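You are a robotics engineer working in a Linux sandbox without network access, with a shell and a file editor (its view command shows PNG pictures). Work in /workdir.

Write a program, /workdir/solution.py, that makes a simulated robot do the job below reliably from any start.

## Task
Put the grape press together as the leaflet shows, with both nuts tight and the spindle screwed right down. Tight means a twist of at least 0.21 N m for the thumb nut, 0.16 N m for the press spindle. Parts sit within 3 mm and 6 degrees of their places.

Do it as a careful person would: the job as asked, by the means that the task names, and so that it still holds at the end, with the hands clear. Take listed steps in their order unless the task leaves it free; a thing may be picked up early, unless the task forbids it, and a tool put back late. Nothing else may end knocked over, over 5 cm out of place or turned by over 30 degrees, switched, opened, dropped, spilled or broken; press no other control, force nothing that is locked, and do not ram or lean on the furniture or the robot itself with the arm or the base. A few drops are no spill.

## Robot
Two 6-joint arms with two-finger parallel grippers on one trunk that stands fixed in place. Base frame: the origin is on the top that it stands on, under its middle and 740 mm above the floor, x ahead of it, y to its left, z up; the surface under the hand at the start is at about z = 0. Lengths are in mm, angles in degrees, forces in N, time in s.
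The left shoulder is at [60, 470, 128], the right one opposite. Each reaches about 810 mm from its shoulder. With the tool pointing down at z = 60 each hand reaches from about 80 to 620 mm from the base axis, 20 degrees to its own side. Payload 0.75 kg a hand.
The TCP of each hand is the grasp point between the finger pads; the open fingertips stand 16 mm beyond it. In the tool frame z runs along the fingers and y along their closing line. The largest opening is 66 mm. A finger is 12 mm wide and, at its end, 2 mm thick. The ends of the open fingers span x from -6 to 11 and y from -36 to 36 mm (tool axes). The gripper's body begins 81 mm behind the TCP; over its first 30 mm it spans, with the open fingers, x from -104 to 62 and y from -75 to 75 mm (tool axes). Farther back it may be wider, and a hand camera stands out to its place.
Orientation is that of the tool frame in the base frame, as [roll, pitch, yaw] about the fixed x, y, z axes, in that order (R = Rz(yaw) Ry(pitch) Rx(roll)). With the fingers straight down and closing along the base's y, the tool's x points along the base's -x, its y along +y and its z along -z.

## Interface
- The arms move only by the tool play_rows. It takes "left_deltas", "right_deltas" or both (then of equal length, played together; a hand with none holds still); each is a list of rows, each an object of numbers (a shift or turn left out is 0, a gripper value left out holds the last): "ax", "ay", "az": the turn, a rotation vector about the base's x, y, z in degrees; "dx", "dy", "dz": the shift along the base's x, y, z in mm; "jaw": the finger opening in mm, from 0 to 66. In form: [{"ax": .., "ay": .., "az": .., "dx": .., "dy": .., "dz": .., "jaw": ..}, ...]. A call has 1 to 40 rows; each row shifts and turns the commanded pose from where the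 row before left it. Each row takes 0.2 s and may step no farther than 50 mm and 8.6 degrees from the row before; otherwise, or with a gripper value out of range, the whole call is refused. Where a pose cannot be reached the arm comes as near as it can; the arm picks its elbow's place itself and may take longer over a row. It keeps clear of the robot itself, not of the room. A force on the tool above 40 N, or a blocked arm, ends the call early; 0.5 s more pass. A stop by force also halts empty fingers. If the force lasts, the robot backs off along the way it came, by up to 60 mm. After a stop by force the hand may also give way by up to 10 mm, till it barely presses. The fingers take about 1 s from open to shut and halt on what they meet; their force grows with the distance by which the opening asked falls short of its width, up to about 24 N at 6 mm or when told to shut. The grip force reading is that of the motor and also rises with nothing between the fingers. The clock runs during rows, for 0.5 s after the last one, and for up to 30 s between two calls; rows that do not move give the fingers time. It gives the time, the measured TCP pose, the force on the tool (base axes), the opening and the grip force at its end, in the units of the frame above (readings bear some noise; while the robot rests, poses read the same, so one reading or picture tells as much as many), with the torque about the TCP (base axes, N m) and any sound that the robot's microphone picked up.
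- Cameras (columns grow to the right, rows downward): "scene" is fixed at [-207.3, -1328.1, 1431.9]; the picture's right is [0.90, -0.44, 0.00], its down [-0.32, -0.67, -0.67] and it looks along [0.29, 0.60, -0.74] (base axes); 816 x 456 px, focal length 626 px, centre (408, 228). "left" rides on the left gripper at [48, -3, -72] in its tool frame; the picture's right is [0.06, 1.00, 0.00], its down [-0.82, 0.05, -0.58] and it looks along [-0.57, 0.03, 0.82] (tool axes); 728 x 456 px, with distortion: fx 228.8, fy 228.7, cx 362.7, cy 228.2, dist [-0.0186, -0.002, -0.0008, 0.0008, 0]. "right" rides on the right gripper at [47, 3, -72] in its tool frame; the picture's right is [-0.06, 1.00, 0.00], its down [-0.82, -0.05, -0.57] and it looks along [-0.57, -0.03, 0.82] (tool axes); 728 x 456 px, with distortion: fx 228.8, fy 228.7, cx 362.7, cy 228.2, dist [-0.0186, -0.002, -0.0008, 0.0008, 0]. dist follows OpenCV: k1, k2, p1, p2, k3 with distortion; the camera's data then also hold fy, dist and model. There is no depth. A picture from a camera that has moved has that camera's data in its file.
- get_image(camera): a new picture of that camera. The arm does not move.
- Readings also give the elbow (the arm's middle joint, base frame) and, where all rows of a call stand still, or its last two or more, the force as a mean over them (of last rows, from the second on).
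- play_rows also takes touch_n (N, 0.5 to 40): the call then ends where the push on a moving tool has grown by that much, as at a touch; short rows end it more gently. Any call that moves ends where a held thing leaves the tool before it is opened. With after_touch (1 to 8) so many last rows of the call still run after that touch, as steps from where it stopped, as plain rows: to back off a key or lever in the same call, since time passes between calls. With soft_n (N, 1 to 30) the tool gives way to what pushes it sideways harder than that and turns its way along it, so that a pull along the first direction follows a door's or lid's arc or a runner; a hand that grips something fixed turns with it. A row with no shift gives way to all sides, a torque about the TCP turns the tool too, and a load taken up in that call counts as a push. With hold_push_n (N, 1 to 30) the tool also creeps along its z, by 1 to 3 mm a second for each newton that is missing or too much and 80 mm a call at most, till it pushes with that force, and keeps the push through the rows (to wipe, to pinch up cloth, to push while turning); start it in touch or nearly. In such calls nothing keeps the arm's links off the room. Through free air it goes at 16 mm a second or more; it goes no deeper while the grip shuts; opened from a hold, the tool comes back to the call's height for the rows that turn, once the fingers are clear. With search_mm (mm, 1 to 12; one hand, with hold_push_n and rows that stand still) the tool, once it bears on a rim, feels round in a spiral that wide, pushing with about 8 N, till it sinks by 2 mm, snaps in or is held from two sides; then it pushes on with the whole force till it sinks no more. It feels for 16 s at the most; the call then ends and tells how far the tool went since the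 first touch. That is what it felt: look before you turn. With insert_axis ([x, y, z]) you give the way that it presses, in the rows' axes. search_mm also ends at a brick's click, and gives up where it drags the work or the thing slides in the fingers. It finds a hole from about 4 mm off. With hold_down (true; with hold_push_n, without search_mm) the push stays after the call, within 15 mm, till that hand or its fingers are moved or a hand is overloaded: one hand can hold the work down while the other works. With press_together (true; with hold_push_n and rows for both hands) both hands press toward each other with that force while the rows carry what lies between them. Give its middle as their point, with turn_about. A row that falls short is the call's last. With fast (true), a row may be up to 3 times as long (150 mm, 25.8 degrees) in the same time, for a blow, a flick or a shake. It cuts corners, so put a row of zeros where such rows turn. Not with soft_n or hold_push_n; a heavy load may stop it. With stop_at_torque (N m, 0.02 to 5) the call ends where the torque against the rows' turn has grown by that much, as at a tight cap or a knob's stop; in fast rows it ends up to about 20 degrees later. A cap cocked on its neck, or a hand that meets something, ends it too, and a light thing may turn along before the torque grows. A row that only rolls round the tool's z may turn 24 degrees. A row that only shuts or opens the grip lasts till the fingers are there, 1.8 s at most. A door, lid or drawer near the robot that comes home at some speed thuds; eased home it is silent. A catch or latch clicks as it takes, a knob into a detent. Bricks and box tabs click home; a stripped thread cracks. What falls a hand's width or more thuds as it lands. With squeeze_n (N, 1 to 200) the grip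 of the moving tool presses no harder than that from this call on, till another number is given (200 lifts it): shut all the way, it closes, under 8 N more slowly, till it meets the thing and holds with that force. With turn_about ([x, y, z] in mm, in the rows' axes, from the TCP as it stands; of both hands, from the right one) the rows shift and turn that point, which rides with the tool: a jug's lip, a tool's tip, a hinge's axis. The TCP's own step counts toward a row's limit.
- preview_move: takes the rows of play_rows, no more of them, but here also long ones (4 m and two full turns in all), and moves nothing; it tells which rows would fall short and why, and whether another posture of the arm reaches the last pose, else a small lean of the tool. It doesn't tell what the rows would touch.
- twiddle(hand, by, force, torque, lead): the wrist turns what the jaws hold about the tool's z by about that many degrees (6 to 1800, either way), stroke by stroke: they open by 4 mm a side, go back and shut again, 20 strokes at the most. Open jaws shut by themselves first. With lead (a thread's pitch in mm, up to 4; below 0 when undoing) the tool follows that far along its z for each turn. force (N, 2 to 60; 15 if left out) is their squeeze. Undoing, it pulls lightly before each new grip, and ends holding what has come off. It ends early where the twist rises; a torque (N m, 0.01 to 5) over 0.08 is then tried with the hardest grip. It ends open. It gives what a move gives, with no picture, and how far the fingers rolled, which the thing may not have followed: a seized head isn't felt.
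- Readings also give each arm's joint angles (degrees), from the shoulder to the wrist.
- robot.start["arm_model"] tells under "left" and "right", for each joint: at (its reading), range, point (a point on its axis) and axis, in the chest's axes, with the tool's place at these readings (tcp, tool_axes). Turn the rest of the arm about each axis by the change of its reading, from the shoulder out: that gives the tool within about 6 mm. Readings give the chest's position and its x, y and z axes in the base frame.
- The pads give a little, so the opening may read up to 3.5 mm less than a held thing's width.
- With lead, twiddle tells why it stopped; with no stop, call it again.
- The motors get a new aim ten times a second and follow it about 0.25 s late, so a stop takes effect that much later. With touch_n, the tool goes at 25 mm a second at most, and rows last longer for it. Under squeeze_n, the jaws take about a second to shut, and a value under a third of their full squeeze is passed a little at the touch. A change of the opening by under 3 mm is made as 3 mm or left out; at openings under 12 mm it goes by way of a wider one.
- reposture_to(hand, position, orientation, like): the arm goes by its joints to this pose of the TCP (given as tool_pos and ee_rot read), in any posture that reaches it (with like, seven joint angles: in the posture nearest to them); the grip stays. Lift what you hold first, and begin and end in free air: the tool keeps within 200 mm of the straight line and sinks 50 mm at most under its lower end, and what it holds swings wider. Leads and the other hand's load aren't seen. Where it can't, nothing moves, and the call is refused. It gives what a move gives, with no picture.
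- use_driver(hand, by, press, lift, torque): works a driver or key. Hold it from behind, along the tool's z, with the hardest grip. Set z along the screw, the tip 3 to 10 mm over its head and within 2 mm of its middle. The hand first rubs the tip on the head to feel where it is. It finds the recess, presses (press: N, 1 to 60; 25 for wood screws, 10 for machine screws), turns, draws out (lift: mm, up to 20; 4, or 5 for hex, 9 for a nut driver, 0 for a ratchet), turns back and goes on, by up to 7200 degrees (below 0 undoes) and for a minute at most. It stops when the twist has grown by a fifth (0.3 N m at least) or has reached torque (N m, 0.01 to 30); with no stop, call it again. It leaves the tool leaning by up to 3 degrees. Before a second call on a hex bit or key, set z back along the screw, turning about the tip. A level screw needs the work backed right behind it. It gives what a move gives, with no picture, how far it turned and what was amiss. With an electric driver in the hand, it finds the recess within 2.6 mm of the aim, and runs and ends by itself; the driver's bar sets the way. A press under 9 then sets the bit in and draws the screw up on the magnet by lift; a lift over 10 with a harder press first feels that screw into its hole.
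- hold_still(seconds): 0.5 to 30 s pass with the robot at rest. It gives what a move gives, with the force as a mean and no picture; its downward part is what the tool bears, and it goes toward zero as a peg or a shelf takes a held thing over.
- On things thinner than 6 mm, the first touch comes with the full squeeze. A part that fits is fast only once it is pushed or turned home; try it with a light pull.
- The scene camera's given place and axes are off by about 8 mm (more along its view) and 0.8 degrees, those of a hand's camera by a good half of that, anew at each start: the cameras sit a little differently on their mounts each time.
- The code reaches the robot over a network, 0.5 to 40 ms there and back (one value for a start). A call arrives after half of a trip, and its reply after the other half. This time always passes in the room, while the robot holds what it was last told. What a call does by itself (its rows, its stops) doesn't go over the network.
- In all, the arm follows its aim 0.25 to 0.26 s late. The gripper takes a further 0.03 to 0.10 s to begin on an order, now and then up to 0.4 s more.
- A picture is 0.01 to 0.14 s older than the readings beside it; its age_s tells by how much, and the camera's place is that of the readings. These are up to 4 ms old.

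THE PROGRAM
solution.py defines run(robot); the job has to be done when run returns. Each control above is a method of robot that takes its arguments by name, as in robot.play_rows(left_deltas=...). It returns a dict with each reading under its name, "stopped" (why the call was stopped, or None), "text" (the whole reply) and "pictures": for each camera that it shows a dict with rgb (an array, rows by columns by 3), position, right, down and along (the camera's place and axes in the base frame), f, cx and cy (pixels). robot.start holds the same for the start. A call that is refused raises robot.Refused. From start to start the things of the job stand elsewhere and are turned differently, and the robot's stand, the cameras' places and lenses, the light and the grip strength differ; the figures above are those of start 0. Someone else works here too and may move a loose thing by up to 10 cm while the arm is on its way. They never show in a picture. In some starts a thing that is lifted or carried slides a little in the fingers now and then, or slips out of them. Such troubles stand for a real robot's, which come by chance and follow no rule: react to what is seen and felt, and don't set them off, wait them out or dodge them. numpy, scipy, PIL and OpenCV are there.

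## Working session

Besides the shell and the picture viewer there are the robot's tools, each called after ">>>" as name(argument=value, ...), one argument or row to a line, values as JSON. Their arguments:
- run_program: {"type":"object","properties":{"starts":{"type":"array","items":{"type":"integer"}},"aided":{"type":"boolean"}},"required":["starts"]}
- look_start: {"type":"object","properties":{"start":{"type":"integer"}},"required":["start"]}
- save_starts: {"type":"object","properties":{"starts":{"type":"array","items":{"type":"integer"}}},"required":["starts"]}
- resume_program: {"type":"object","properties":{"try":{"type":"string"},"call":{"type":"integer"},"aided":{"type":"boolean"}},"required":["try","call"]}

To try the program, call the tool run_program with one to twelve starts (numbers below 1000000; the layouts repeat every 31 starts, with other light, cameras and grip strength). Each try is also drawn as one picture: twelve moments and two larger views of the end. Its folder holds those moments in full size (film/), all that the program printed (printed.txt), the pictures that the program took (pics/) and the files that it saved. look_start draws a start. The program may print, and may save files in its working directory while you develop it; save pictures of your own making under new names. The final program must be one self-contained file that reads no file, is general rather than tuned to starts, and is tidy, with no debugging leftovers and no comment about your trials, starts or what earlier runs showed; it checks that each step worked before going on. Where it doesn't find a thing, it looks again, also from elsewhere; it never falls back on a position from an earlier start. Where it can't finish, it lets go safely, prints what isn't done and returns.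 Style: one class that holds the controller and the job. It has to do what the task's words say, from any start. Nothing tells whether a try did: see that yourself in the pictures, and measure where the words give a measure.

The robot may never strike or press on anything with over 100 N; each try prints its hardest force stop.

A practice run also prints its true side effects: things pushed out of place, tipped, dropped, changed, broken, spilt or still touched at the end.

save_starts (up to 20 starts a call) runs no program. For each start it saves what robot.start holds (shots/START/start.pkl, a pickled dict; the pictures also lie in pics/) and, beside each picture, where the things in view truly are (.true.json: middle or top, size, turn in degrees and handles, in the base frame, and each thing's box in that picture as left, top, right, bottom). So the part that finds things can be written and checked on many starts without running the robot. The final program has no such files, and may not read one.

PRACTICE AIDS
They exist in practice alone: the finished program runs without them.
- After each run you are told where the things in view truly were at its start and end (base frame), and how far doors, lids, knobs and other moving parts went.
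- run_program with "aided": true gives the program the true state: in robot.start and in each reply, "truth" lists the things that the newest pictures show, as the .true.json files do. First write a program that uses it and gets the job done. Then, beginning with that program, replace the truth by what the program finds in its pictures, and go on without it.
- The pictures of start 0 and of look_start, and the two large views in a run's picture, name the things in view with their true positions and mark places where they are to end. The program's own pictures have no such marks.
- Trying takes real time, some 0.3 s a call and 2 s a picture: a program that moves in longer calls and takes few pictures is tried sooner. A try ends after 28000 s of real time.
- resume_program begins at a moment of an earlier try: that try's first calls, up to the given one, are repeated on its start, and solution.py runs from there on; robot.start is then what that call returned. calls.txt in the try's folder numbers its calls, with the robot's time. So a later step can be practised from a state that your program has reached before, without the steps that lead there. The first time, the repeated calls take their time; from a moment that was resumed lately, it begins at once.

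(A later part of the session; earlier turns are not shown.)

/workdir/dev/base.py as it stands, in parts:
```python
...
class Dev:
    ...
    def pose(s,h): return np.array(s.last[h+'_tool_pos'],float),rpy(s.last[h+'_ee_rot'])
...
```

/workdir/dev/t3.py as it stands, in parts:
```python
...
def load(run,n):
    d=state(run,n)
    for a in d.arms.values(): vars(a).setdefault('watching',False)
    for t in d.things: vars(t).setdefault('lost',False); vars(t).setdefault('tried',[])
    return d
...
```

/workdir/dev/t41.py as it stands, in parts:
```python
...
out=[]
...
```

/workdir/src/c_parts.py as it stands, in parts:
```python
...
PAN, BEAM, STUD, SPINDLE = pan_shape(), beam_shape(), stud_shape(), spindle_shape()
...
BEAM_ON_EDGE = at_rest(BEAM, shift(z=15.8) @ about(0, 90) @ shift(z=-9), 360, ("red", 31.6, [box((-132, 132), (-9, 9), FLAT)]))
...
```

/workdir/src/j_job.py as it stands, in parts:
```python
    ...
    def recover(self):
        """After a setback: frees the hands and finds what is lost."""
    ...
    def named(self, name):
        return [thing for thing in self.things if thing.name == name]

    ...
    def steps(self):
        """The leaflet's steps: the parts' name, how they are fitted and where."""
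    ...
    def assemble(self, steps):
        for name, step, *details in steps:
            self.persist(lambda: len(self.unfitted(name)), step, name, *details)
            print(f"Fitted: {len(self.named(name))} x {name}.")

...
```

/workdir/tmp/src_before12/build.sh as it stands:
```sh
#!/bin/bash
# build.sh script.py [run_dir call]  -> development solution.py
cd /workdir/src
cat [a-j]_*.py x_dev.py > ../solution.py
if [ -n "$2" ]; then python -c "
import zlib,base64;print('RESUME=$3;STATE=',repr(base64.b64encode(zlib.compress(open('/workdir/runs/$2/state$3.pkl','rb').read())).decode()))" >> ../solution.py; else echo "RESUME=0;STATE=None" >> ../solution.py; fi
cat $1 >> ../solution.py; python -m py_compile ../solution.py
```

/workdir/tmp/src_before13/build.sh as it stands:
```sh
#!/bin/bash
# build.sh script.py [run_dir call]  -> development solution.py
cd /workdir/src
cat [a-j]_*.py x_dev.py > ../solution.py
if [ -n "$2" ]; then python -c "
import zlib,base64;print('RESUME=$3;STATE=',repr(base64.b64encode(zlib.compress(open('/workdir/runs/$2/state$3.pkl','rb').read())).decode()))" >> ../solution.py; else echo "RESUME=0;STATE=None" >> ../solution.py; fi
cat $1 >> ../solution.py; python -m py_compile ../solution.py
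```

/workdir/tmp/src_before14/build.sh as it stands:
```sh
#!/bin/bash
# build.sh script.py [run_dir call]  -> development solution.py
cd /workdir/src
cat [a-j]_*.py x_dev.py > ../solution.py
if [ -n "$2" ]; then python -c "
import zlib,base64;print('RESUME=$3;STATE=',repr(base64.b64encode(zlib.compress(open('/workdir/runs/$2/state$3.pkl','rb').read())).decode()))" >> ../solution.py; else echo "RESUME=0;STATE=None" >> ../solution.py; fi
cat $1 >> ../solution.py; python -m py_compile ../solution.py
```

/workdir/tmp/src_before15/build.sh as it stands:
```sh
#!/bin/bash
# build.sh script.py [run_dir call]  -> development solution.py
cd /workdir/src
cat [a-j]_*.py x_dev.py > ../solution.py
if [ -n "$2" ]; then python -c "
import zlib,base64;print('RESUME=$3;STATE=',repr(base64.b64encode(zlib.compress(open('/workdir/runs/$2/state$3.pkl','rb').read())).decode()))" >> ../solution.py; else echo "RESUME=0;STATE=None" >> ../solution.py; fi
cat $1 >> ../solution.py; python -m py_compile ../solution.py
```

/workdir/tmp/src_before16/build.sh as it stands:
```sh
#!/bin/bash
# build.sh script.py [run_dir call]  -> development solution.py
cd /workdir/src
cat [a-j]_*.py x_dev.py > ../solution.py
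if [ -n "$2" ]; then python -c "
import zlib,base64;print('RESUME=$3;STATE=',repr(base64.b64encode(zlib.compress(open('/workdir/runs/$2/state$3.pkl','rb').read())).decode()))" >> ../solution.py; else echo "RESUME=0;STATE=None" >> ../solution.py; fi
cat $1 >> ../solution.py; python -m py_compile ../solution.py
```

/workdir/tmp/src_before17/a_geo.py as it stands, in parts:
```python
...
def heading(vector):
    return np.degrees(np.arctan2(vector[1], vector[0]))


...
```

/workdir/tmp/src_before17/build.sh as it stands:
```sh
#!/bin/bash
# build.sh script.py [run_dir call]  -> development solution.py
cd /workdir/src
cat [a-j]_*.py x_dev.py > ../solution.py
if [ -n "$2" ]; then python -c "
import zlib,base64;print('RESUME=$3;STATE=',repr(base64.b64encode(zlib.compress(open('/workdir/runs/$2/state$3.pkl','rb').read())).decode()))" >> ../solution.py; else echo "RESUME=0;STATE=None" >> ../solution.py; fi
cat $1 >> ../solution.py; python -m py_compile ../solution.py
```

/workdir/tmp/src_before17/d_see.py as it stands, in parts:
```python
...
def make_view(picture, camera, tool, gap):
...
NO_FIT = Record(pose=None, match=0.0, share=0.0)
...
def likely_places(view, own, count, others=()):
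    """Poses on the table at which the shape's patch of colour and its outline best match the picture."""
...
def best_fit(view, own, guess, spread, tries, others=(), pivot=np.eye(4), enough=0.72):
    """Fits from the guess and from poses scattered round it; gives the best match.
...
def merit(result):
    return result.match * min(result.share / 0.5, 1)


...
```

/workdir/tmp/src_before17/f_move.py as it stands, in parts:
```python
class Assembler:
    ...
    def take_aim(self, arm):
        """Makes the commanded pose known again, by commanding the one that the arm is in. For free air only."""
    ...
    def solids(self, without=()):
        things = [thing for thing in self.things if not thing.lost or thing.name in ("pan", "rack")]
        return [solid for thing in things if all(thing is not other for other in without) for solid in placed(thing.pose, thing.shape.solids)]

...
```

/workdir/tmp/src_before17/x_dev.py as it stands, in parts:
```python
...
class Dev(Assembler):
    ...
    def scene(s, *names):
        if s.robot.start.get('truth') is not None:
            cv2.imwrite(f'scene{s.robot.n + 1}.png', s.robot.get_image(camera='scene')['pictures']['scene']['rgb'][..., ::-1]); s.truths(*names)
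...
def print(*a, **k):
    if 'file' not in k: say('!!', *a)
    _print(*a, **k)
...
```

```bash
cd /workdir/dev; grep -n "^def " lib.py; grep -n "def view" -A8 ../src/x_dev.py; sed -n 66,111p ../src/x_dev.py; grep -n "Setback\|^9[0-9] \|^8[0-9] \|^10[0-9] " ../runs/054_start11/log.txt | cut -c1-150 | head -20; python - <<'E'
import pickle
M=pickle.load(open('/workdir/runs/054_start11/meta.pkl','rb')); print(list(M))
E
```

```text
6:def reading(r,h):
8:def campose(p):
10:def shots(f):
21:def view(s,cal,mount=None):
24:def draw(v,items,sc=1,col=(0,255,0)):
31:def ground(v,u,z):
43:    def view(s, shot):
44-        v = super().view(shot); v.n = shot.n
45-        if shot.n in META: META[shot.n].update(camera=v.pose, tool=s.tool(shot.arm, shot.joints))
46-        return v
47-    def send(s, arm, aims, **k):
48-        q0, a0 = arm.joints.copy(), arm.aim.copy(); ok = super().send(arm, aims, **k); r = s.robot.last
49-        JOINTS.append(dict(n=s.robot.n, side=arm.side, q0=q0, a0=a0, aims=np.array(aims), a=arm.aim.copy(), q=arm.joints.copy(), ok=ok, held=arm.held and arm.held.name, F=r[arm.side + '_force'], T=r[arm.side + '_ft_torque'], opt=k)); return ok
50-    def mark(s, tag):
51-        for a in s.arms.values(): a.shots = []
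        say(s.robot.n, '  line_up', s.robot.n - n, 'calls; miss', (s.tool(arm, d) @ arm.grip - s.tool(arm, g) @ arm.grip)[:3, 3], 'ang', twist(s.tool(arm) @ inverse(s.tool(arm, j)))[3:], 'lead', (arm.lead - LEAD).ravel()); return g
    def height_over(s, arm, p):
        h = super().height_over(arm, p); say(s.robot.n, f'  height {h:.1f} of {p.depth} off', (s.tool(arm) @ arm.grip - seat_of(p))[:2, 3], 'F', s.robot.last[arm.side + '_force'], 'gap', arm.gap, 'q', arm.joints[[0, 4, 5]]); return h
    def recover(s):
        say(s.robot.n, 'RECOVER'); s.mark('trouble'); s.scene()
        super().recover(); s.mark('recovered')
    def scene(s, *names):
        if s.robot.start.get('truth') is not None:
            cv2.imwrite(f'scene{s.robot.n + 1}.png', s.robot.get_image(camera='scene')['pictures']['scene']['rgb'][..., ::-1]); s.truths(*names)
    def where(s, arm, tag=''):
        r = s.robot.last; P = inverse(s.pan.pose) @ s.tool(arm) @ arm.grip
        say(s.robot.n, tag, 'at', P[:3, 3], 'tilt', round(tilt(P), 1), 'roll', round(arm.joints[5], 1), 'F', r[arm.side + '_force'], 'T', r[arm.side + '_ft_torque'], 'g', arm.gap, r[arm.side + '_finger_force'], 'sound' if 'sound' in r['text'] else '')
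    def wind(s, arm, thing, *a, **k):
        q = arm.joints[5]; ran = super().wind(arm, thing, *a, **k); r = s.robot.last; P = inverse(s.pan.pose) @ s.tool(arm) @ shift(z=16)
        say(s.robot.n, f'  wind {q:.0f}>{arm.joints[5]:.0f} {ran} twist {s.wrist_twist(arm):.2f} tips', P[:3, 3], 'F', r[arm.side + '_force'], 'T', r[arm.side + '_ft_torque'], 'g', arm.gap); return ran
    def lever(s, arm):
        n = len(JOINTS); r = super().lever(arm); P = inverse(s.pan.pose) @ s.tool(arm) @ shift(z=16)
        say(s.robot.n, '  lever', r, 'from', round(JOINTS[n]['a0'][5]), 'tips', P[:3, 3], ' '.join(f"{j['q'][5] - JOINTS[n]['a0'][5]:.1f}:{np.dot(j['T'], -links(arm.side, j['q'])[2][:3, 2]):.2f}" for j in JOINTS[n:])); return r
    def gauge(s, arm, thing):
        p = thing.pose; super().gauge(arm, thing); say(s.robot.n, '  gauge', (inverse(s.pan.pose) @ thing.pose)[:3, 3], 'change', twist(inverse(p) @ thing.pose)[[0, 1, 2, 5]])
    def stir(s, arm, p, goal):
        say(s.robot.n, '  rub', 'up' if goal > p.depth else 'down'); r = super().stir(arm, p, goal); say(s.robot.n, '  rubbed', r); return r
    def stance(s, thing):
        r = super().stance(thing); say(s.robot.n, 'stance', r[0].side, r[2]); return r
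    def screw_down(s, t):
        s.mark('on ' + t.name); super().screw_down(t); s.mark(t.name); s.scene('pan')
    def finish(s, p, *a):
        super().finish(p, *a); s.mark(p.thing.name)
META = {}; JOINTS = []
_print = print
def print(*a, **k):
    if 'file' not in k: say('!!', *a)
    _print(*a, **k)
def run(robot):
    d = Dev.__new__(Dev) if STATE else Dev(Rec(robot, RESUME))
    try:
        if STATE:
            vars(d).update(Up(io.BytesIO(zlib.decompress(base64.b64decode(STATE)))).load()); d.robot = Rec(robot, RESUME); CUR.n = 1; vars(d).setdefault('wall', max(590, d.pan.pose[1, 3] + 675))
            for a in d.arms.values(): a.lead = LEAD.copy(); vars(a).setdefault('watching', False); vars(a).setdefault('shots', [])
            for t in d.things: vars(t).setdefault('lost', False); vars(t).setdefault('tried', [])
            if 'left_tool_pos' in robot.start: d.sense(robot.start)
        script(d)
    except Exception as e:
        say(traceback.format_exc()); print('FAILED', d.robot.n, repr(e))
    finally:
        pickle.dump((META, FITS), open('meta.pkl', 'wb')); pickle.dump(JOINTS, open('joints.pkl', 'wb')); d.mark('end')
7:90   height 17.9 of 27.0 off [-1.6 -0.4] F [0.0, 0.5, -9.9] gap 31.6 q [18.  56.3 24.3]
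8:91   height 35.4 of 27.0 off [3.3 0.9] F [-0.8, -0.3, -9.8] gap 31.6 q [17.9 56.7 24.1]
9:91   gap 31.6
10:92 play_rows stopped in row 7 (left hand): the held thing left the tool; the commanded pose is now the  | stopped in row 7 (left hand): the held th
11:!! Setback: the arm was stopped on its way.
12:92 RECOVER
14:94 reposture_to  | 
29:103 pick beam left at [434.1 580.2   0.4] w 32 tilt 10 cost 1.1 to [327.3  76.2 150. ]
158:!! Setback: the beam does not sit in its place.
201:!! Setback: no grasp takes the beam to its place.
205:!! Setback: no grasp takes the beam to its place.
209:!! Setback: no grasp takes the beam to its place.
213:!! Setback: no grasp takes the beam to its place.
225:    raise Setback("a step was tried too often")
[{8: {'pic': {'position': array([170.3, 328.3, 395. ]), 'right': array([-0.0566,  0.9983,  0.012 ]), 'down': array([0.9552, 0.0507, 0.2915]), 'along': array([ 0.2904,  0.028 , -0.9565]), 'f': 228.8, 'cx': 362.7, 'cy': 228.2, 'fy': 228.7, 'dist': array([-0.0186, -0.002 , -0.0008,  0.0008,  0.    ]), 'model': 'radial', 'age_s': 0.022}, 'side': 'left', 'joints': array([-35.04361927, -20.91379707,  96.88416012, -12.18085645,
       118.42312583, -39.46775772]), 'gap': 66.0, 'truth': [{'name': 'grape press pan', 'centre': [332.0, 87.0, 94.0], 'size': [262.0, 222.0, 188.0], 'yaw': 172.0, 'tilt': 0, 'foot_top_z': [0.0, 188.0]}, {'name': 'drain board', 'centre': [466.0, -165.0, 17.0], 'size': [113.0, 113.0, 34.0], 'yaw': 31.0, 'tilt': 0, 'foot_top_z': [0.0, 34.0]}, {'name': 'oak stave', 'centre': [307.0, 372.0, 51.0], 'size': [28.0, 12.0, 90.0], 'yaw': -90.0, 'tilt': 0, 'foot_top_z': [6.0, 96.0]}, {'name': 'oak stave', 'centre': [307.0, 326.0, 51.0], 'size': [28.0, 12.0, 90.0], 'yaw': -90.0, 'tilt': 0, 'foot_top_z': [6.0, 96.0]}, {'name': 'oak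 stave', 'centre': [308.0, 280.0, 51.0], 'size': [28.0, 12.0, 90.0], 'yaw': -90.0, 'tilt': 0, 'foot_top_z': [6.0, 96.0]}, {'name': 'oak stave', 'centre': [361.0, 373.0, 51.0], 'size': [28.0, 12.0, 90.0], 'yaw': -90.0, 'tilt': 0, 'foot_top_z': [6.0, 96.0]}, {'name': 'oak stave', 'centre': [361.0, 327.0, 51.0], 'size': [28.0, 12.0, 90.0], 'yaw': -90.0, 'tilt': 0, 'foot_top_z': [6.0, 96.0]}, {'name': 'oak stave', 'centre': [362.0, 281.0, 51.0], 'size': [28.0, 12.0, 90.0], 'yaw': -90.0, 'tilt': 0, 'foot_top_z': [6.0, 96.0]}, {'name': 'oak stave', 'centre': [182.0, -124.0, 51.0], 'size': [28.0, 12.0, 90.0], 'yaw': -76.0, 'tilt': 0, 'foot_top_z': [6.0, 96.0]}, {'name': 'oak stave', 'centre': [193.0, -169.0, 51.0], 'size': [28.0, 12.0, 90.0], 'yaw': -76.0, 'tilt': 0, 'foot_top_z': [6.0, 96.0]}, {'name': 'oak stave', 'centre': [204.0, -213.0, 51.0], 'size': [28.0, 12.0, 90.0], 'yaw': -76.0, 'tilt': 0, 'foot_top_z': [6.0, 96.0]}, {'name': 'oak stave', 'centre': [234.0, -111.0, 51.0], 'size': [28.0, 12.0, 90.0], 'yaw': -76.0, 'tilt': 0, 'foot_top_z': [6.0, 96.0]}, {'name': 'oak stave', 'centre': [245.0, -156.0, 51.0], 'size': [28.0, 12.0, 90.0], 'yaw': -76.0, 'tilt': 0, 'foot_top_z': [6.0, 96.0]}, {'name': 'oak stave', 'centre': [256.0, -200.0, 51.0], 'size': [28.0, 12.0, 90.0], 'yaw': -76.0, 'tilt': 0, 'foot_top_z': [6.0, 96.0]}, {'name': 'basket hoop', 'centre': [488.0, 322.0, 9.0], 'size': [168.0, 168.0, 18.0], 'yaw': -175.0, 'tilt': 0, 'foot_top_z': [0.0, 18.0]}, {'name': 'pressing plate', 'centre': [648.0, -259.0, 43.0], 'size': [125.0, 125.0, 85.0], 'yaw': 18.0, 'tilt': 0, 'foot_top_z': [0.0, 85.0]}], 'grip': None, 'camera': array([[-2.00088876e-02,  9.48622165e-01,  3.15777823e-01,
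         1.70846008e+02],
       [ 9.99370088e-01,  9.71737987e-03,  3.41321051e-02,
         3.29486245e+02],
       [ 2.93099384e-02,  3.16261856e-01, -9.48219050e-01,
         3.84339222e+02],
       [ 0.00000000e+00,  0.00000000e+00,  0.00000000e+00,
         1.00000000e+00]]), 'tool': array([[-9.55460873e-01,  3.13228059e-02, -2.93450851e-01,
         1.96231948e+02],
       [ 2.72045124e-02,  9.99465901e-01,  1.81060275e-02,
         3.31210527e+02],
       [ 2.93861250e-01,  9.31641352e-03, -9.55802684e-01,
         3.10168134e+02],
       [ 0.00000000e+00,  0.00000000e+00,  0.00000000e+00,
         1.00000000e+00]])}, 10: {'pic': {'position': array([211. , 328.5, 398.9]), 'right': array([-0.0613,  0.9981, -0.0014]), 'down': array([0.8138, 0.0508, 0.5788]), 'along': array([ 0.5778,  0.0344, -0.8154]), 'f': 228.8, 'cx': 362.7, 'cy': 228.2, 'fy': 228.7, 'dist': array([-0.0186, -0.002 , -0.0008,  0.0008,  0.    ]), 'model': 'radial', 'age_s': 0.026}, 'side': 'left', 'joints': array([-3.47591434e+01, -1.92581038e+01,  9.04143984e+01,  3.40379608e-02,
        1.08622434e+02, -3.48480373e+01]), 'gap': 66.0, 'truth': [{'name': 'grape press pan', 'centre': [332.0, 87.0, 94.0], 'size': [262.0, 222.0, 188.0], 'yaw': 172.0, 'tilt': 0, 'foot_top_z': [0.0, 188.0]}, {'name': 'drain board', 'centre': [466.0, -165.0, 17.0], 'size': [113.0, 113.0, 34.0], 'yaw': 31.0, 'tilt': 0, 'foot_top_z': [0.0, 34.0]}, {'name': 'oak stave', 'centre': [307.0, 372.0, 51.0], 'size': [28.0, 12.0, 90.0], 'yaw': -90.0, 'tilt': 0, 'foot_top_z': [6.0, 96.0]}, {'name': 'oak stave', 'centre': [307.0, 326.0, 51.0], 'size': [28.0, 12.0, 90.0], 'yaw': -90.0, 'tilt': 0, 'foot_top_z': [6.0, 96.0]}, {'name': 'oak stave', 'centre': [308.0, 280.0, 51.0], 'size': [28.0, 12.0, 90.0], 'yaw': -90.0, 'tilt': 0, 'foot_top_z':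 [6.0, 96.0]}, {'name': 'oak stave', 'centre': [361.0, 373.0, 51.0], 'size': [28.0, 12.0, 90.0], 'yaw': -90.0, 'tilt': 0, 'foot_top_z': [6.0, 96.0]}, {'name': 'oak stave', 'centre': [361.0, 327.0, 51.0], 'size': [28.0, 12.0, 90.0], 'yaw': -90.0, 'tilt': 0, 'foot_top_z': [6.0, 96.0]}, {'name': 'oak stave', 'centre': [362.0, 281.0, 51.0], 'size': [28.0, 12.0, 90.0], 'yaw': -90.0, 'tilt': 0, 'foot_top_z': [6.0, 96.0]}, {'name': 'oak stave', 'centre': [182.0, -124.0, 51.0], 'size': [28.0, 12.0, 90.0], 'yaw': -76.0, 'tilt': 0, 'foot_top_z': [6.0, 96.0]}, {'name': 'oak stave', 'centre': [193.0, -169.0, 51.0], 'size': [28.0, 12.0, 90.0], 'yaw': -76.0, 'tilt': 0, 'foot_top_z': [6.0, 96.0]}, {'name': 'oak stave', 'centre': [204.0, -213.0, 51.0], 'size': [28.0, 12.0, 90.0], 'yaw': -76.0, 'tilt': 0, 'foot_top_z': [6.0, 96.0]}, {'name': 'oak stave', 'centre': [234.0, -111.0, 51.0], 'size': [28.0, 12.0, 90.0], 'yaw': -76.0, 'tilt': 0, 'foot_top_z': [6.0, 96.0]}, {'name': 'oak stave', 'centre': [245.0, -156.0, 51.0], 'size': [28.0, 12.0, 90.0], 'yaw': -76.0, 'tilt': 0, 'foot_top_z': [6.0, 96.0]}, {'name': 'oak stave', 'centre': [256.0, -200.0, 51.0], 'size': [28.0, 12.0, 90.0], 'yaw': -76.0, 'tilt': 0, 'foot_top_z': [6.0, 96.0]}, {'name': 'basket hoop', 'centre': [488.0, 322.0, 9.0], 'size': [168.0, 168.0, 18.0], 'yaw': -175.0, 'tilt': 0, 'foot_top_z': [0.0, 18.0]}, {'name': 'pressing plate', 'centre': [648.0, -259.0, 43.0], 'size': [125.0, 125.0, 85.0], 'yaw': 18.0, 'tilt': 0, 'foot_top_z': [0.0, 85.0]}], 'grip': None, 'camera': array([[-2.44507213e-02,  7.99631454e-01,  5.99993083e-01,
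         2.14381966e+02],
       [ 9.99387395e-01,  4.51852514e-03,  3.47047132e-02,
         3.30083575e+02],
       [ 2.50398964e-02,  6.00474080e-01, -7.99252077e-01,
         3.89291156e+02],
       [ 0.00000000e+00,  0.00000000e+00,  0.00000000e+00,
         1.00000000e+00]]), 'tool': array([[-9.99232796e-01,  3.05707718e-02,  2.44795336e-02,
         2.61960741e+02],
       [ 3.11012290e-02,  9.99283035e-01,  2.15900524e-02,
         3.31849404e+02],
       [-2.38019580e-02,  2.23348320e-02, -9.99467169e-01,
         3.26986169e+02],
       [ 0.00000000e+00,  0.00000000e+00,  0.00000000e+00,
         1.00000000e+00]])}, 12: {'pic': {'position': array([322.2, 326.3, 387.5]), 'right': array([-0.0569,  0.9983, -0.0055]), 'down': array([0.7264, 0.0451, 0.6858]), 'along': array([ 0.6849,  0.035 , -0.7278]), 'f': 228.8, 'cx': 362.7, 'cy': 228.2, 'fy': 228.7, 'dist': array([-0.0186, -0.002 , -0.0008,  0.0008,  0.    ]), 'model': 'radial', 'age_s': 0.019}, 'side': 'left', 'joints': array([-25.73266615,  -4.21652489,  76.6778424 ,   3.64310165,
       100.24942655, -24.76288712]), 'gap': 66.0, 'truth': [{'name': 'grape press pan', 'centre': [332.0, 87.0, 94.0], 'size': [262.0, 222.0, 188.0], 'yaw': 172.0, 'tilt': 0, 'foot_top_z': [0.0, 188.0]}, {'name': 'drain board', 'centre': [466.0, -165.0, 17.0], 'size': [113.0, 113.0, 34.0], 'yaw': 31.0, 'tilt': 0, 'foot_top_z': [0.0, 34.0]}, {'name': 'oak stave', 'centre': [307.0, 372.0, 51.0], 'size': [28.0, 12.0, 90.0], 'yaw': -90.0, 'tilt': 0, 'foot_top_z': [6.0, 96.0]}, {'name': 'oak stave', 'centre': [307.0, 326.0, 51.0], 'size': [28.0, 12.0, 90.0], 'yaw': -90.0, 'tilt': 0, 'foot_top_z': [6.0, 96.0]}, {'name': 'oak stave', 'centre': [308.0, 280.0, 51.0], 'size': [28.0, 12.0, 90.0], 'yaw': -90.0, 'tilt': 0, 'foot_top_z': [6.0, 96.0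]}, {'name': 'oak stave', 'centre': [361.0, 373.0, 51.0], 'size': [28.0, 12.0, 90.0], 'yaw': -90.0, 'tilt': 0, 'foot_top_z': [6.0, 96.0]}, {'name': 'oak stave', 'centre': [361.0, 327.0, 51.0], 'size': [28.0, 12.0, 90.0], 'yaw': -90.0, 'tilt': 0, 'foot_top_z': [6.0, 96.0]}, {'name': 'oak stave', 'centre': [362.0, 281.0, 51.0], 'size': [28.0, 12.0, 90.0], 'yaw': -90.0, 'tilt': 0, 'foot_top_z': [6.0, 96.0]}, {'name': 'oak stave', 'centre': [182.0, -124.0, 51.0], 'size': [28.0, 12.0, 90.0], 'yaw': -76.0, 'tilt': 0, 'foot_top_z': [6.0, 96.0]}, {'name': 'oak stave', 'centre': [193.0, -169.0, 51.0], 'size': [28.0, 12.0, 90.0], 'yaw': -76.0, 'tilt': 0, 'foot_top_z': [6.0, 96.0]}, {'name': 'oak stave', 'centre': [204.0, -213.0, 51.0], 'size': [28.0, 12.0, 90.0], 'yaw': -76.0, 'tilt': 0, 'foot_top_z': [6.0, 96.0]}, {'name': 'oak stave', 'centre': [234.0, -111.0, 51.0], 'size': [28.0, 12.0, 90.0], 'yaw': -76.0, 'tilt': 0, 'foot_top_z': [6.0, 96.0]}, {'name': 'oak stave', 'centre': [245.0, -156.0, 51.0], 'size': [28.0, 12.0, 90.0], 'yaw': -76.0, 'tilt': 0, 'foot_top_z': [6.0, 96.0]}, {'name': 'oak stave', 'centre': [256.0, -200.0, 51.0], 'size': [28.0, 12.0, 90.0], 'yaw': -76.0, 'tilt': 0, 'foot_top_z': [6.0, 96.0]}, {'name': 'basket hoop', 'centre': [488.0, 322.0, 9.0], 'size': [168.0, 168.0, 18.0], 'yaw': -175.0, 'tilt': 0, 'foot_top_z': [0.0, 18.0]}, {'name': 'pressing plate', 'centre': [648.0, -259.0, 43.0], 'size': [125.0, 125.0, 85.0], 'yaw': 18.0, 'tilt': 0, 'foot_top_z': [0.0, 85.0]}], 'grip': None, 'camera': array([[-2.10492718e-02,  7.12652301e-01,  7.01201559e-01,
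         3.26540145e+02],
       [ 9.99378697e-01, -4.83305260e-03,  3.49121870e-02,
         3.27179359e+02],
       [ 2.82691944e-02,  7.01500777e-01, -7.12107796e-01,
         3.78712295e+02],
       [ 0.00000000e+00,  0.00000000e+00,  0.00000000e+00,
< truncated lines 114-12711 >
...-01,
         5.98272569e+01],
       [-7.11191694e-03,  7.09166959e-01, -7.05004712e-01,
         3.30116921e+02],
       [ 0.00000000e+00,  0.00000000e+00,  0.00000000e+00,
         1.00000000e+00]]), array([[-9.84699452e-01, -1.37626891e-01,  1.06891663e-01,
         2.83269041e+02],
       [ 7.65052880e-02,  2.09696947e-01,  9.74768758e-01,
         5.58437643e+01],
       [-1.56569249e-01,  9.68032039e-01, -1.95959284e-01,
         6.33250586e+01],
       [ 0.00000000e+00,  0.00000000e+00,  0.00000000e+00,
         1.00000000e+00]]), np.float64(0.5612995415608123), array([[-9.78726746e-01, -1.92447025e-01,  7.11203198e-02,
         2.84275373e+02],
       [ 3.74803871e-03,  3.29815338e-01,  9.44038026e-01,
         5.58824408e+01],
       [-2.05133882e-01,  9.24221827e-01, -3.22077793e-01,
         6.22479597e+01],
       [ 0.00000000e+00,  0.00000000e+00,  0.00000000e+00,
         1.00000000e+00]])), (225, None, 'BEAM', array([[ 8.88484553e-01, -3.19460164e-01, -3.29454704e-01,
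         3.75158894e+02],
       [-4.58888036e-01, -6.24923182e-01, -6.31579597e-01,
         1.56913752e+02],
       [-4.11936030e-03,  7.12331538e-01, -7.01831041e-01,
         3.29515230e+02],
       [ 0.00000000e+00,  0.00000000e+00,  0.00000000e+00,
         1.00000000e+00]]), array([[-9.84453692e-01, -1.61922174e-01,  6.80598076e-02,
         2.82667400e+02],
       [ 1.08709244e-02,  3.30574251e-01,  9.43717377e-01,
         5.55612933e+01],
       [-1.75307589e-01,  9.29785929e-01, -3.23674798e-01,
         6.04283664e+01],
       [ 0.00000000e+00,  0.00000000e+00,  0.00000000e+00,
         1.00000000e+00]]), np.float64(0.5971763707370247), array([[-9.78726746e-01, -1.92447025e-01,  7.11203198e-02,
         2.84275373e+02],
       [ 3.74803871e-03,  3.29815338e-01,  9.44038026e-01,
         5.58824408e+01],
       [-2.05133882e-01,  9.24221827e-01, -3.22077793e-01,
         6.22479597e+01],
       [ 0.00000000e+00,  0.00000000e+00,  0.00000000e+00,
         1.00000000e+00]])), (221, None, 'BEAM', array([[ 7.90915597e-01,  4.35405673e-01,  4.29970253e-01,
         2.75668423e+02],
       [ 6.11918112e-01, -5.59361690e-01, -5.59169673e-01,
         1.52849310e+02],
       [-2.95676038e-03,  7.05362602e-01, -7.08840502e-01,
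         3.28208774e+02],
       [ 0.00000000e+00,  0.00000000e+00,  0.00000000e+00,
         1.00000000e+00]]), array([[ 7.78604585e-01,  6.24138732e-01,  6.50057116e-02,
         3.14422727e+02],
       [ 1.65395305e-01, -3.04043465e-01,  9.38190793e-01,
         6.71008741e+01],
       [ 6.05325774e-01, -7.19728014e-01, -3.39959252e-01,
         9.83825654e+01],
       [ 0.00000000e+00,  0.00000000e+00,  0.00000000e+00,
         1.00000000e+00]]), np.float64(0.6061547794245232), array([[ 7.87798681e-01,  6.11634854e-01,  7.26363742e-02,
         3.13292765e+02],
       [ 1.69593146e-01, -3.28772287e-01,  9.29057021e-01,
         6.80341036e+01],
       [ 5.92124482e-01, -7.19591265e-01, -3.62735454e-01,
         9.90108148e+01],
       [ 0.00000000e+00,  0.00000000e+00,  0.00000000e+00,
         1.00000000e+00]])), (223, None, 'BEAM', array([[-2.17992778e-01,  6.86966641e-01,  6.93221452e-01,
         2.37260086e+02],
       [ 9.75924469e-01,  1.58616069e-01,  1.49707626e-01,
         5.98272569e+01],
       [-7.11191694e-03,  7.09166959e-01, -7.05004712e-01,
         3.30116921e+02],
       [ 0.00000000e+00,  0.00000000e+00,  0.00000000e+00,
         1.00000000e+00]]), array([[ 7.88952110e-01,  6.11972283e-01,  5.51769261e-02,
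         3.13512934e+02],
       [ 1.78170763e-01, -3.13784998e-01,  9.32627554e-01,
         6.76466775e+01],
       [ 5.88055905e-01, -7.25967561e-01, -3.56596905e-01,
         9.88356143e+01],
       [ 0.00000000e+00,  0.00000000e+00,  0.00000000e+00,
         1.00000000e+00]]), np.float64(0.25717442920998884), array([[ 7.87798681e-01,  6.11634854e-01,  7.26363742e-02,
         3.13292765e+02],
       [ 1.69593146e-01, -3.28772287e-01,  9.29057021e-01,
         6.80341036e+01],
       [ 5.92124482e-01, -7.19591265e-01, -3.62735454e-01,
         9.90108148e+01],
       [ 0.00000000e+00,  0.00000000e+00,  0.00000000e+00,
         1.00000000e+00]])), (225, None, 'BEAM', array([[ 8.88484553e-01, -3.19460164e-01, -3.29454704e-01,
         3.75158894e+02],
       [-4.58888036e-01, -6.24923182e-01, -6.31579597e-01,
         1.56913752e+02],
       [-4.11936030e-03,  7.12331538e-01, -7.01831041e-01,
         3.29515230e+02],
       [ 0.00000000e+00,  0.00000000e+00,  0.00000000e+00,
         1.00000000e+00]]), array([[ 7.95719112e-01,  6.01911366e-01,  6.73335134e-02,
         3.13931899e+02],
       [ 1.75627394e-01, -3.35703721e-01,  9.25450177e-01,
         6.76730201e+01],
       [ 5.79643092e-01, -7.24572784e-01, -3.72837991e-01,
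         9.72720326e+01],
       [ 0.00000000e+00,  0.00000000e+00,  0.00000000e+00,
         1.00000000e+00]]), np.float64(0.5003296578080118), array([[ 7.87798681e-01,  6.11634854e-01,  7.26363742e-02,
         3.13292765e+02],
       [ 1.69593146e-01, -3.28772287e-01,  9.29057021e-01,
         6.80341036e+01],
       [ 5.92124482e-01, -7.19591265e-01, -3.62735454e-01,
         9.90108148e+01],
       [ 0.00000000e+00,  0.00000000e+00,  0.00000000e+00,
         1.00000000e+00]])), (221, None, 'BEAM', array([[ 7.90915597e-01,  4.35405673e-01,  4.29970253e-01,
         2.75668423e+02],
       [ 6.11918112e-01, -5.59361690e-01, -5.59169673e-01,
         1.52849310e+02],
       [-2.95676038e-03,  7.05362602e-01, -7.08840502e-01,
         3.28208774e+02],
       [ 0.00000000e+00,  0.00000000e+00,  0.00000000e+00,
         1.00000000e+00]]), array([[-9.41600099e-01,  3.29754221e-01,  6.82012242e-02,
         3.37430454e+02],
       [ 1.70963738e-01,  2.93662527e-01,  9.40496529e-01,
         5.44777214e+01],
       [ 2.90104556e-01,  8.97231561e-01, -3.32888679e-01,
         6.79457013e+01],
       [ 0.00000000e+00,  0.00000000e+00,  0.00000000e+00,
         1.00000000e+00]]), np.float64(0.5797823607662428), array([[-9.27556574e-01,  3.65996835e-01,  7.53997299e-02,
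         3.37191546e+02],
       [ 1.87327076e-01,  2.80829734e-01,  9.41298692e-01,
         5.40522528e+01],
       [ 3.23337856e-01,  8.87232200e-01, -3.29046583e-01,
         6.76246294e+01],
       [ 0.00000000e+00,  0.00000000e+00,  0.00000000e+00,
         1.00000000e+00]])), (223, None, 'BEAM', array([[-2.17992778e-01,  6.86966641e-01,  6.93221452e-01,
         2.37260086e+02],
       [ 9.75924469e-01,  1.58616069e-01,  1.49707626e-01,
         5.98272569e+01],
       [-7.11191694e-03,  7.09166959e-01, -7.05004712e-01,
         3.30116921e+02],
       [ 0.00000000e+00,  0.00000000e+00,  0.00000000e+00,
         1.00000000e+00]]), array([[-9.33203387e-01,  3.56119978e-01,  4.80624610e-02,
         3.36243095e+02],
       [ 1.54830568e-01,  2.77774413e-01,  9.48086953e-01,
         5.46407608e+01],
       [ 3.24282183e-01,  8.92199494e-01, -3.14358281e-01,
         6.73484206e+01],
       [ 0.00000000e+00,  0.00000000e+00,  0.00000000e+00,
         1.00000000e+00]]), np.float64(0.2689915385100828), array([[-9.27556574e-01,  3.65996835e-01,  7.53997299e-02,
         3.37191546e+02],
       [ 1.87327076e-01,  2.80829734e-01,  9.41298692e-01,
         5.40522528e+01],
       [ 3.23337856e-01,  8.87232200e-01, -3.29046583e-01,
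         6.76246294e+01],
       [ 0.00000000e+00,  0.00000000e+00,  0.00000000e+00,
         1.00000000e+00]])), (225, None, 'BEAM', array([[ 8.88484553e-01, -3.19460164e-01, -3.29454704e-01,
         3.75158894e+02],
       [-4.58888036e-01, -6.24923182e-01, -6.31579597e-01,
         1.56913752e+02],
       [-4.11936030e-03,  7.12331538e-01, -7.01831041e-01,
         3.29515230e+02],
       [ 0.00000000e+00,  0.00000000e+00,  0.00000000e+00,
         1.00000000e+00]]), array([[-9.21259744e-01,  3.85155888e-01,  5.41795722e-02,
         3.37037584e+02],
       [ 1.79303914e-01,  2.96944566e-01,  9.37909394e-01,
         5.34144493e+01],
       [ 3.45152996e-01,  8.73772778e-01, -3.42623033e-01,
         6.74462231e+01],
       [ 0.00000000e+00,  0.00000000e+00,  0.00000000e+00,
         1.00000000e+00]]), np.float64(0.4813633418089458), array([[-9.27556574e-01,  3.65996835e-01,  7.53997299e-02,
         3.37191546e+02],
       [ 1.87327076e-01,  2.80829734e-01,  9.41298692e-01,
         5.40522528e+01],
       [ 3.23337856e-01,  8.87232200e-01, -3.29046583e-01,
         6.76246294e+01],
       [ 0.00000000e+00,  0.00000000e+00,  0.00000000e+00,
         1.00000000e+00]])), (221, None, 'BEAM', array([[ 7.90915597e-01,  4.35405673e-01,  4.29970253e-01,
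         2.75668423e+02],
       [ 6.11918112e-01, -5.59361690e-01, -5.59169673e-01,
         1.52849310e+02],
       [-2.95676038e-03,  7.05362602e-01, -7.08840502e-01,
         3.28208774e+02],
       [ 0.00000000e+00,  0.00000000e+00,  0.00000000e+00,
         1.00000000e+00]]), array([[-9.83009573e-01, -1.70708535e-01,  6.74594300e-02,
         2.44543350e+02],
       [ 5.63145865e-03,  3.39296388e-01,  9.40662664e-01,
         5.65527115e+01],
       [-1.83467886e-01,  9.25060299e-01, -3.32570260e-01,
         5.62167937e+01],
       [ 0.00000000e+00,  0.00000000e+00,  0.00000000e+00,
         1.00000000e+00]]), np.float64(0.6464766713119647), array([[-9.77750352e-01, -1.97649017e-01,  7.02788441e-02,
         2.43348378e+02],
       [ 4.05859007e-03,  3.17138434e-01,  9.48370572e-01,
         5.78681358e+01],
       [-2.09732634e-01,  9.27554893e-01, -3.09280039e-01,
         5.83517581e+01],
       [ 0.00000000e+00,  0.00000000e+00,  0.00000000e+00,
         1.00000000e+00]])), (223, None, 'BEAM', array([[-2.17992778e-01,  6.86966641e-01,  6.93221452e-01,
         2.37260086e+02],
       [ 9.75924469e-01,  1.58616069e-01,  1.49707626e-01,
         5.98272569e+01],
       [-7.11191694e-03,  7.09166959e-01, -7.05004712e-01,
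         3.30116921e+02],
       [ 0.00000000e+00,  0.00000000e+00,  0.00000000e+00,
         1.00000000e+00]]), array([[-9.75630046e-01, -1.79411011e-01,  1.26323803e-01,
         2.43706534e+02],
       [ 7.88634449e-02,  2.50526960e-01,  9.64892118e-01,
         5.82931988e+01],
       [-2.04759789e-01,  9.51340071e-01, -2.30272659e-01,
         5.93812533e+01],
       [ 0.00000000e+00,  0.00000000e+00,  0.00000000e+00,
         1.00000000e+00]]), np.float64(0.5172920456504324), array([[-9.77750352e-01, -1.97649017e-01,  7.02788441e-02,
         2.43348378e+02],
       [ 4.05859007e-03,  3.17138434e-01,  9.48370572e-01,
         5.78681358e+01],
       [-2.09732634e-01,  9.27554893e-01, -3.09280039e-01,
         5.83517581e+01],
       [ 0.00000000e+00,  0.00000000e+00,  0.00000000e+00,
         1.00000000e+00]])), (225, None, 'BEAM', array([[ 8.88484553e-01, -3.19460164e-01, -3.29454704e-01,
         3.75158894e+02],
       [-4.58888036e-01, -6.24923182e-01, -6.31579597e-01,
         1.56913752e+02],
       [-4.11936030e-03,  7.12331538e-01, -7.01831041e-01,
         3.29515230e+02],
       [ 0.00000000e+00,  0.00000000e+00,  0.00000000e+00,
         1.00000000e+00]]), array([[-9.83434363e-01, -1.68172919e-01,  6.76367045e-02,
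         2.44094715e+02],
       [ 1.05594245e-02,  3.19352780e-01,  9.47577068e-01,
         5.68398239e+01],
       [-1.80956771e-01,  9.32594055e-01, -3.12286688e-01,
         5.54230777e+01],
       [ 0.00000000e+00,  0.00000000e+00,  0.00000000e+00,
         1.00000000e+00]]), np.float64(0.5283156378032496), array([[-9.77750352e-01, -1.97649017e-01,  7.02788441e-02,
         2.43348378e+02],
       [ 4.05859007e-03,  3.17138434e-01,  9.48370572e-01,
         5.78681358e+01],
       [-2.09732634e-01,  9.27554893e-01, -3.09280039e-01,
         5.83517581e+01],
       [ 0.00000000e+00,  0.00000000e+00,  0.00000000e+00,
         1.00000000e+00]])), (221, None, 'BEAM', array([[ 7.90915597e-01,  4.35405673e-01,  4.29970253e-01,
         2.75668423e+02],
       [ 6.11918112e-01, -5.59361690e-01, -5.59169673e-01,
         1.52849310e+02],
       [-2.95676038e-03,  7.05362602e-01, -7.08840502e-01,
         3.28208774e+02],
       [ 0.00000000e+00,  0.00000000e+00,  0.00000000e+00,
         1.00000000e+00]]), array([[-9.92329992e-01,  1.03513001e-01,  6.75740054e-02,
         3.16691761e+02],
       [ 9.81055834e-02,  3.26879031e-01,  9.39960315e-01,
         5.40856224e+01],
       [ 7.52095872e-02,  9.39380199e-01, -3.34527070e-01,
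         6.36595550e+01],
       [ 0.00000000e+00,  0.00000000e+00,  0.00000000e+00,
         1.00000000e+00]]), np.float64(0.6574382479390471), array([[-9.91105947e-01,  1.18911606e-01,  5.97413737e-02,
         3.17717100e+02],
       [ 9.41099033e-02,  3.08902406e-01,  9.46426241e-01,
         5.43069379e+01],
       [ 9.40868099e-02,  9.43630931e-01, -3.17345771e-01,
         6.56967419e+01],
       [ 0.00000000e+00,  0.00000000e+00,  0.00000000e+00,
         1.00000000e+00]])), (223, None, 'BEAM', array([[-2.17992778e-01,  6.86966641e-01,  6.93221452e-01,
         2.37260086e+02],
       [ 9.75924469e-01,  1.58616069e-01,  1.49707626e-01,
         5.98272569e+01],
       [-7.11191694e-03,  7.09166959e-01, -7.05004712e-01,
         3.30116921e+02],
       [ 0.00000000e+00,  0.00000000e+00,  0.00000000e+00,
         1.00000000e+00]]), array([[-9.91928033e-01,  1.21793146e-01,  3.52874836e-02,
         3.18369982e+02],
       [ 6.12709767e-02,  2.16724132e-01,  9.74308225e-01,
         5.30021384e+01],
       [ 1.11016415e-01,  9.68605740e-01, -2.22437127e-01,
         6.55303468e+01],
       [ 0.00000000e+00,  0.00000000e+00,  0.00000000e+00,
         1.00000000e+00]]), np.float64(0.5141020434705695), array([[-9.91105947e-01,  1.18911606e-01,  5.97413737e-02,
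         3.17717100e+02],
       [ 9.41099033e-02,  3.08902406e-01,  9.46426241e-01,
         5.43069379e+01],
       [ 9.40868099e-02,  9.43630931e-01, -3.17345771e-01,
         6.56967419e+01],
       [ 0.00000000e+00,  0.00000000e+00,  0.00000000e+00,
         1.00000000e+00]])), (225, None, 'BEAM', array([[ 8.88484553e-01, -3.19460164e-01, -3.29454704e-01,
         3.75158894e+02],
       [-4.58888036e-01, -6.24923182e-01, -6.31579597e-01,
         1.56913752e+02],
       [-4.11936030e-03,  7.12331538e-01, -7.01831041e-01,
         3.29515230e+02],
       [ 0.00000000e+00,  0.00000000e+00,  0.00000000e+00,
         1.00000000e+00]]), array([[-9.89788038e-01,  1.28946503e-01,  6.07654418e-02,
         3.16124506e+02],
       [ 1.02761073e-01,  3.50018211e-01,  9.31089370e-01,
         5.37217537e+01],
       [ 9.87917068e-02,  9.27825442e-01, -3.59694519e-01,
         6.38896248e+01],
       [ 0.00000000e+00,  0.00000000e+00,  0.00000000e+00,
         1.00000000e+00]]), np.float64(0.5144696008611052), array([[-9.91105947e-01,  1.18911606e-01,  5.97413737e-02,
         3.17717100e+02],
       [ 9.41099033e-02,  3.08902406e-01,  9.46426241e-01,
         5.43069379e+01],
       [ 9.40868099e-02,  9.43630931e-01, -3.17345771e-01,
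         6.56967419e+01],
       [ 0.00000000e+00,  0.00000000e+00,  0.00000000e+00,
         1.00000000e+00]]))]]
```

```bash
cd /workdir/dev; cat > d17.py <<'E'
from mock import *
class Refused(Exception): pass
run='054_start11'; M=pickle.load(open(f'/workdir/runs/{run}/meta.pkl','rb'))[0]
d=load(run,103); b=d.named('beam')[0]; others=d.solids([b])
for n in [k for k in M if 95<=k<=103 or k<=21 or 60<=k<=85]:
    m=M[n]
    if m['side']!='left' or 'camera' not in m: continue
    pic=dict(m['pic'],rgb=cv2.imread(f'/workdir/runs/{run}/v{n}.png')[...,::-1].copy())
    v=make_view(pic,m['camera'],m['tool'],m['gap']); out=[]
    for own in (BEAM,BEAM_ON_EDGE):
        rs=[best_fit(v,own,g,(15,15,3,1,1,10),3,others,enough=.72) for g in likely_places(v,own,3,others)]
        r=max(rs,key=merit,default=None)
        out.append('-' if r is None or r is NO_FIT else f'{merit(r):.2f} {r.pose[:3,3]} h{heading(r.pose[:2,0]):.0f}')
    print(n,out,flush=True)
E
timeout 100 python d17.py 2>&1 | tail -30 | cut -c1-200; grep -n "^def likely_places" -A26 ../src/d_see.py
```

```text
8 ['-', '-']
10 ['0.81 [412. 579.   0.] h-10', '0.45 [406. 543.   0.] h170']
12 ['0.85 [411. 581.  -1.] h-9', '0.51 [410. 546.  -0.] h171']
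14 ['-', '-']
62 ['0.84 [413. 581.  -2.] h-9', '0.43 [394. 547.   0.] h171']
64 ['-', '-']
66 ['0.88 [408. 582.  -2.] h-9', '0.65 [400. 576.   0.] h171']
68 ['-', '-']
70 ['0.79 [410. 580.  -2.] h-9', '0.41 [385. 583.  -0.] h-10']
82 ['0.84 [409. 582.  -1.] h-9', '0.43 [396. 589.   2.] h-9']
85 ['0.58 [417. 580.  -1.] h-9', '0.42 [413. 585.   3.] h-9']
97 ['0.45 [419. 572.   1.] h-4', '0.85 [436. 573.  -2.] h176']
99 ['0.35 [429. 573.  -1.] h-5', '0.89 [437. 573.  -2.] h176']
101 ['0.38 [443. 578.  -0.] h-3', '0.81 [436. 573.  -1.] h176']
103 ['0.61 [434. 580.   0.] h-4', '0.84 [436. 573.  -2.] h176']
145:def likely_places(view, own, count, others=()):
146-    """Poses on the table at which the shape's patch of colour and its outline best match the picture."""
147-    tint, height, patch = own.patch
148-    plan = plan_view(view, height, others)
149-    if plan is None:
150-        return []
151-
152-    def mean(layer, weights, total=None):
153-        weights = (weights / (total or weights.sum())).astype(np.float32)
154-        return cv2.filter2D((layer * plan["seen"]).astype(np.float32), -1, weights, borderType=cv2.BORDER_CONSTANT)
155-
156-    reach = int(max(length(pose[:2, 3]) + length(half[:2]) for pose, half, _ in patch) / PLAN_STEP) + 8
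157-    grid = np.mgrid[-reach:reach + 1, -reach:reach + 1, 0:1].reshape(3, -1).T * PLAN_STEP
158-    yaws = np.arange(-own.period / 2, own.period / 2, 180 / reach) if own.period else [0.0]
159-    scores = []
160-    for yaw in yaws:
161-        figure, body = (gaps(carry(shift(z=z) @ about(2, -yaw), grid), solids).reshape(2 * reach + 1, -1)
162-                        for z, solids in ((0, patch), (height - 2, own.solids)))
163-        inner, outer, rim = figure < -1, (figure > 3) & (figure < 13), grain(np.clip(0.5 - body / PLAN_STEP, 0, 1))
164-        seen = mean(1, inner)
165-        score = mean(plan[tint], inner) - 0.5 * mean(plan[tint if tint in ("dark", "pale") else "coloured"], outer)
166-        score += sum(mean(part(plan["grain"]), part(rim), np.abs(rim).sum()) for part in (np.real, np.imag))
167-        scores.append(score / np.maximum(seen, 0.8) * (seen > 0.4) * (mean(plan[tint], inner) > 0.3))
168-    scores, places = np.array(scores), []
169-    while len(places) < count and scores.max() > 0.7:
170-        turn, row, column = np.unravel_index(scores.argmax(), scores.shape)
171-        spot = plan["spots"][row, column]
```

```bash
cd /workdir/src; cat > s9.py <<'E'
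MOST_TRIES = 3
def script(d):
    for a in d.arms.values(): d.take_aim(a)
    d.recover(); d.assemble(d.steps()[4:5]); d.scene('crossbar')
E
./build.sh s9.py 054_start11 92
```

```text
(no output)
```

>>> resume_program(
  try="054_start11",
  call=92,
  aided=true,
)

```text
start 11: the program ran to its end; ended at 326 s after 79 calls; force stops 0; side effects: none; picture: runs/055_start11/film.png
truly, at the start (base frame, mm): grape press pan middle [332.0, 87.0, 94.0], turned 172.0 degrees; drain board middle [466.0, -165.0, 17.0], turned 31.0 degrees; oak stave middle [307.0, 372.0, 51.0], turned -90.0 degrees; oak stave middle [307.0, 326.0, 51.0], turned -90.0 degrees; oak stave middle [308.0, 280.0, 51.0], turned -90.0 degrees; oak stave middle [361.0, 373.0, 51.0], turned -90.0 degrees; oak stave middle [361.0, 327.0, 51.0], turned -90.0 degrees; oak stave middle [362.0, 281.0, 51.0], turned -90.0 degrees; oak stave middle [182.0, -124.0, 51.0], turned -76.0 degrees; oak stave middle [193.0, -169.0, 51.0], turned -76.0 degrees; oak stave middle [204.0, -213.0, 51.0], turned -76.0 degrees; oak stave middle [234.0, -111.0, 51.0], turned -76.0 degrees; oak stave middle [245.0, -156.0, 51.0], turned -76.0 degrees; oak stave middle [256.0, -200.0, 51.0], turned -76.0 degrees; basket hoop middle [488.0, 322.0, 9.0], turned -175.0 degrees; pressing plate middle [648.0, -259.0, 43.0], turned 18.0 degrees
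truly, at the end (base frame, mm): grape press pan middle [332.0, 87.0, 94.0], turned 172.0 degrees; drain board middle [466.0, -165.0, 17.0], turned 31.0 degrees; oak stave middle [307.0, 372.0, 51.0], turned -90.0 degrees; oak stave middle [307.0, 326.0, 51.0], turned -90.0 degrees; oak stave middle [308.0, 280.0, 51.0], turned -90.0 degrees; oak stave middle [361.0, 373.0, 51.0], turned -90.0 degrees; oak stave middle [361.0, 327.0, 51.0], turned -90.0 degrees; oak stave middle [362.0, 281.0, 51.0], turned -90.0 degrees; oak stave middle [182.0, -124.0, 51.0], turned -76.0 degrees; oak stave middle [193.0, -169.0, 51.0], turned -76.0 degrees; oak stave middle [204.0, -213.0, 51.0], turned -76.0 degrees; oak stave middle [234.0, -111.0, 51.0], turned -76.0 degrees; oak stave middle [245.0, -156.0, 51.0], turned -76.0 degrees; oak stave middle [256.0, -200.0, 51.0], turned -76.0 degrees; basket hoop middle [488.0, 322.0, 9.0], turned -175.0 degrees; pressing plate middle [648.0, -259.0, 43.0], turned 18.0 degrees
Fitted: 1 x beam.
```

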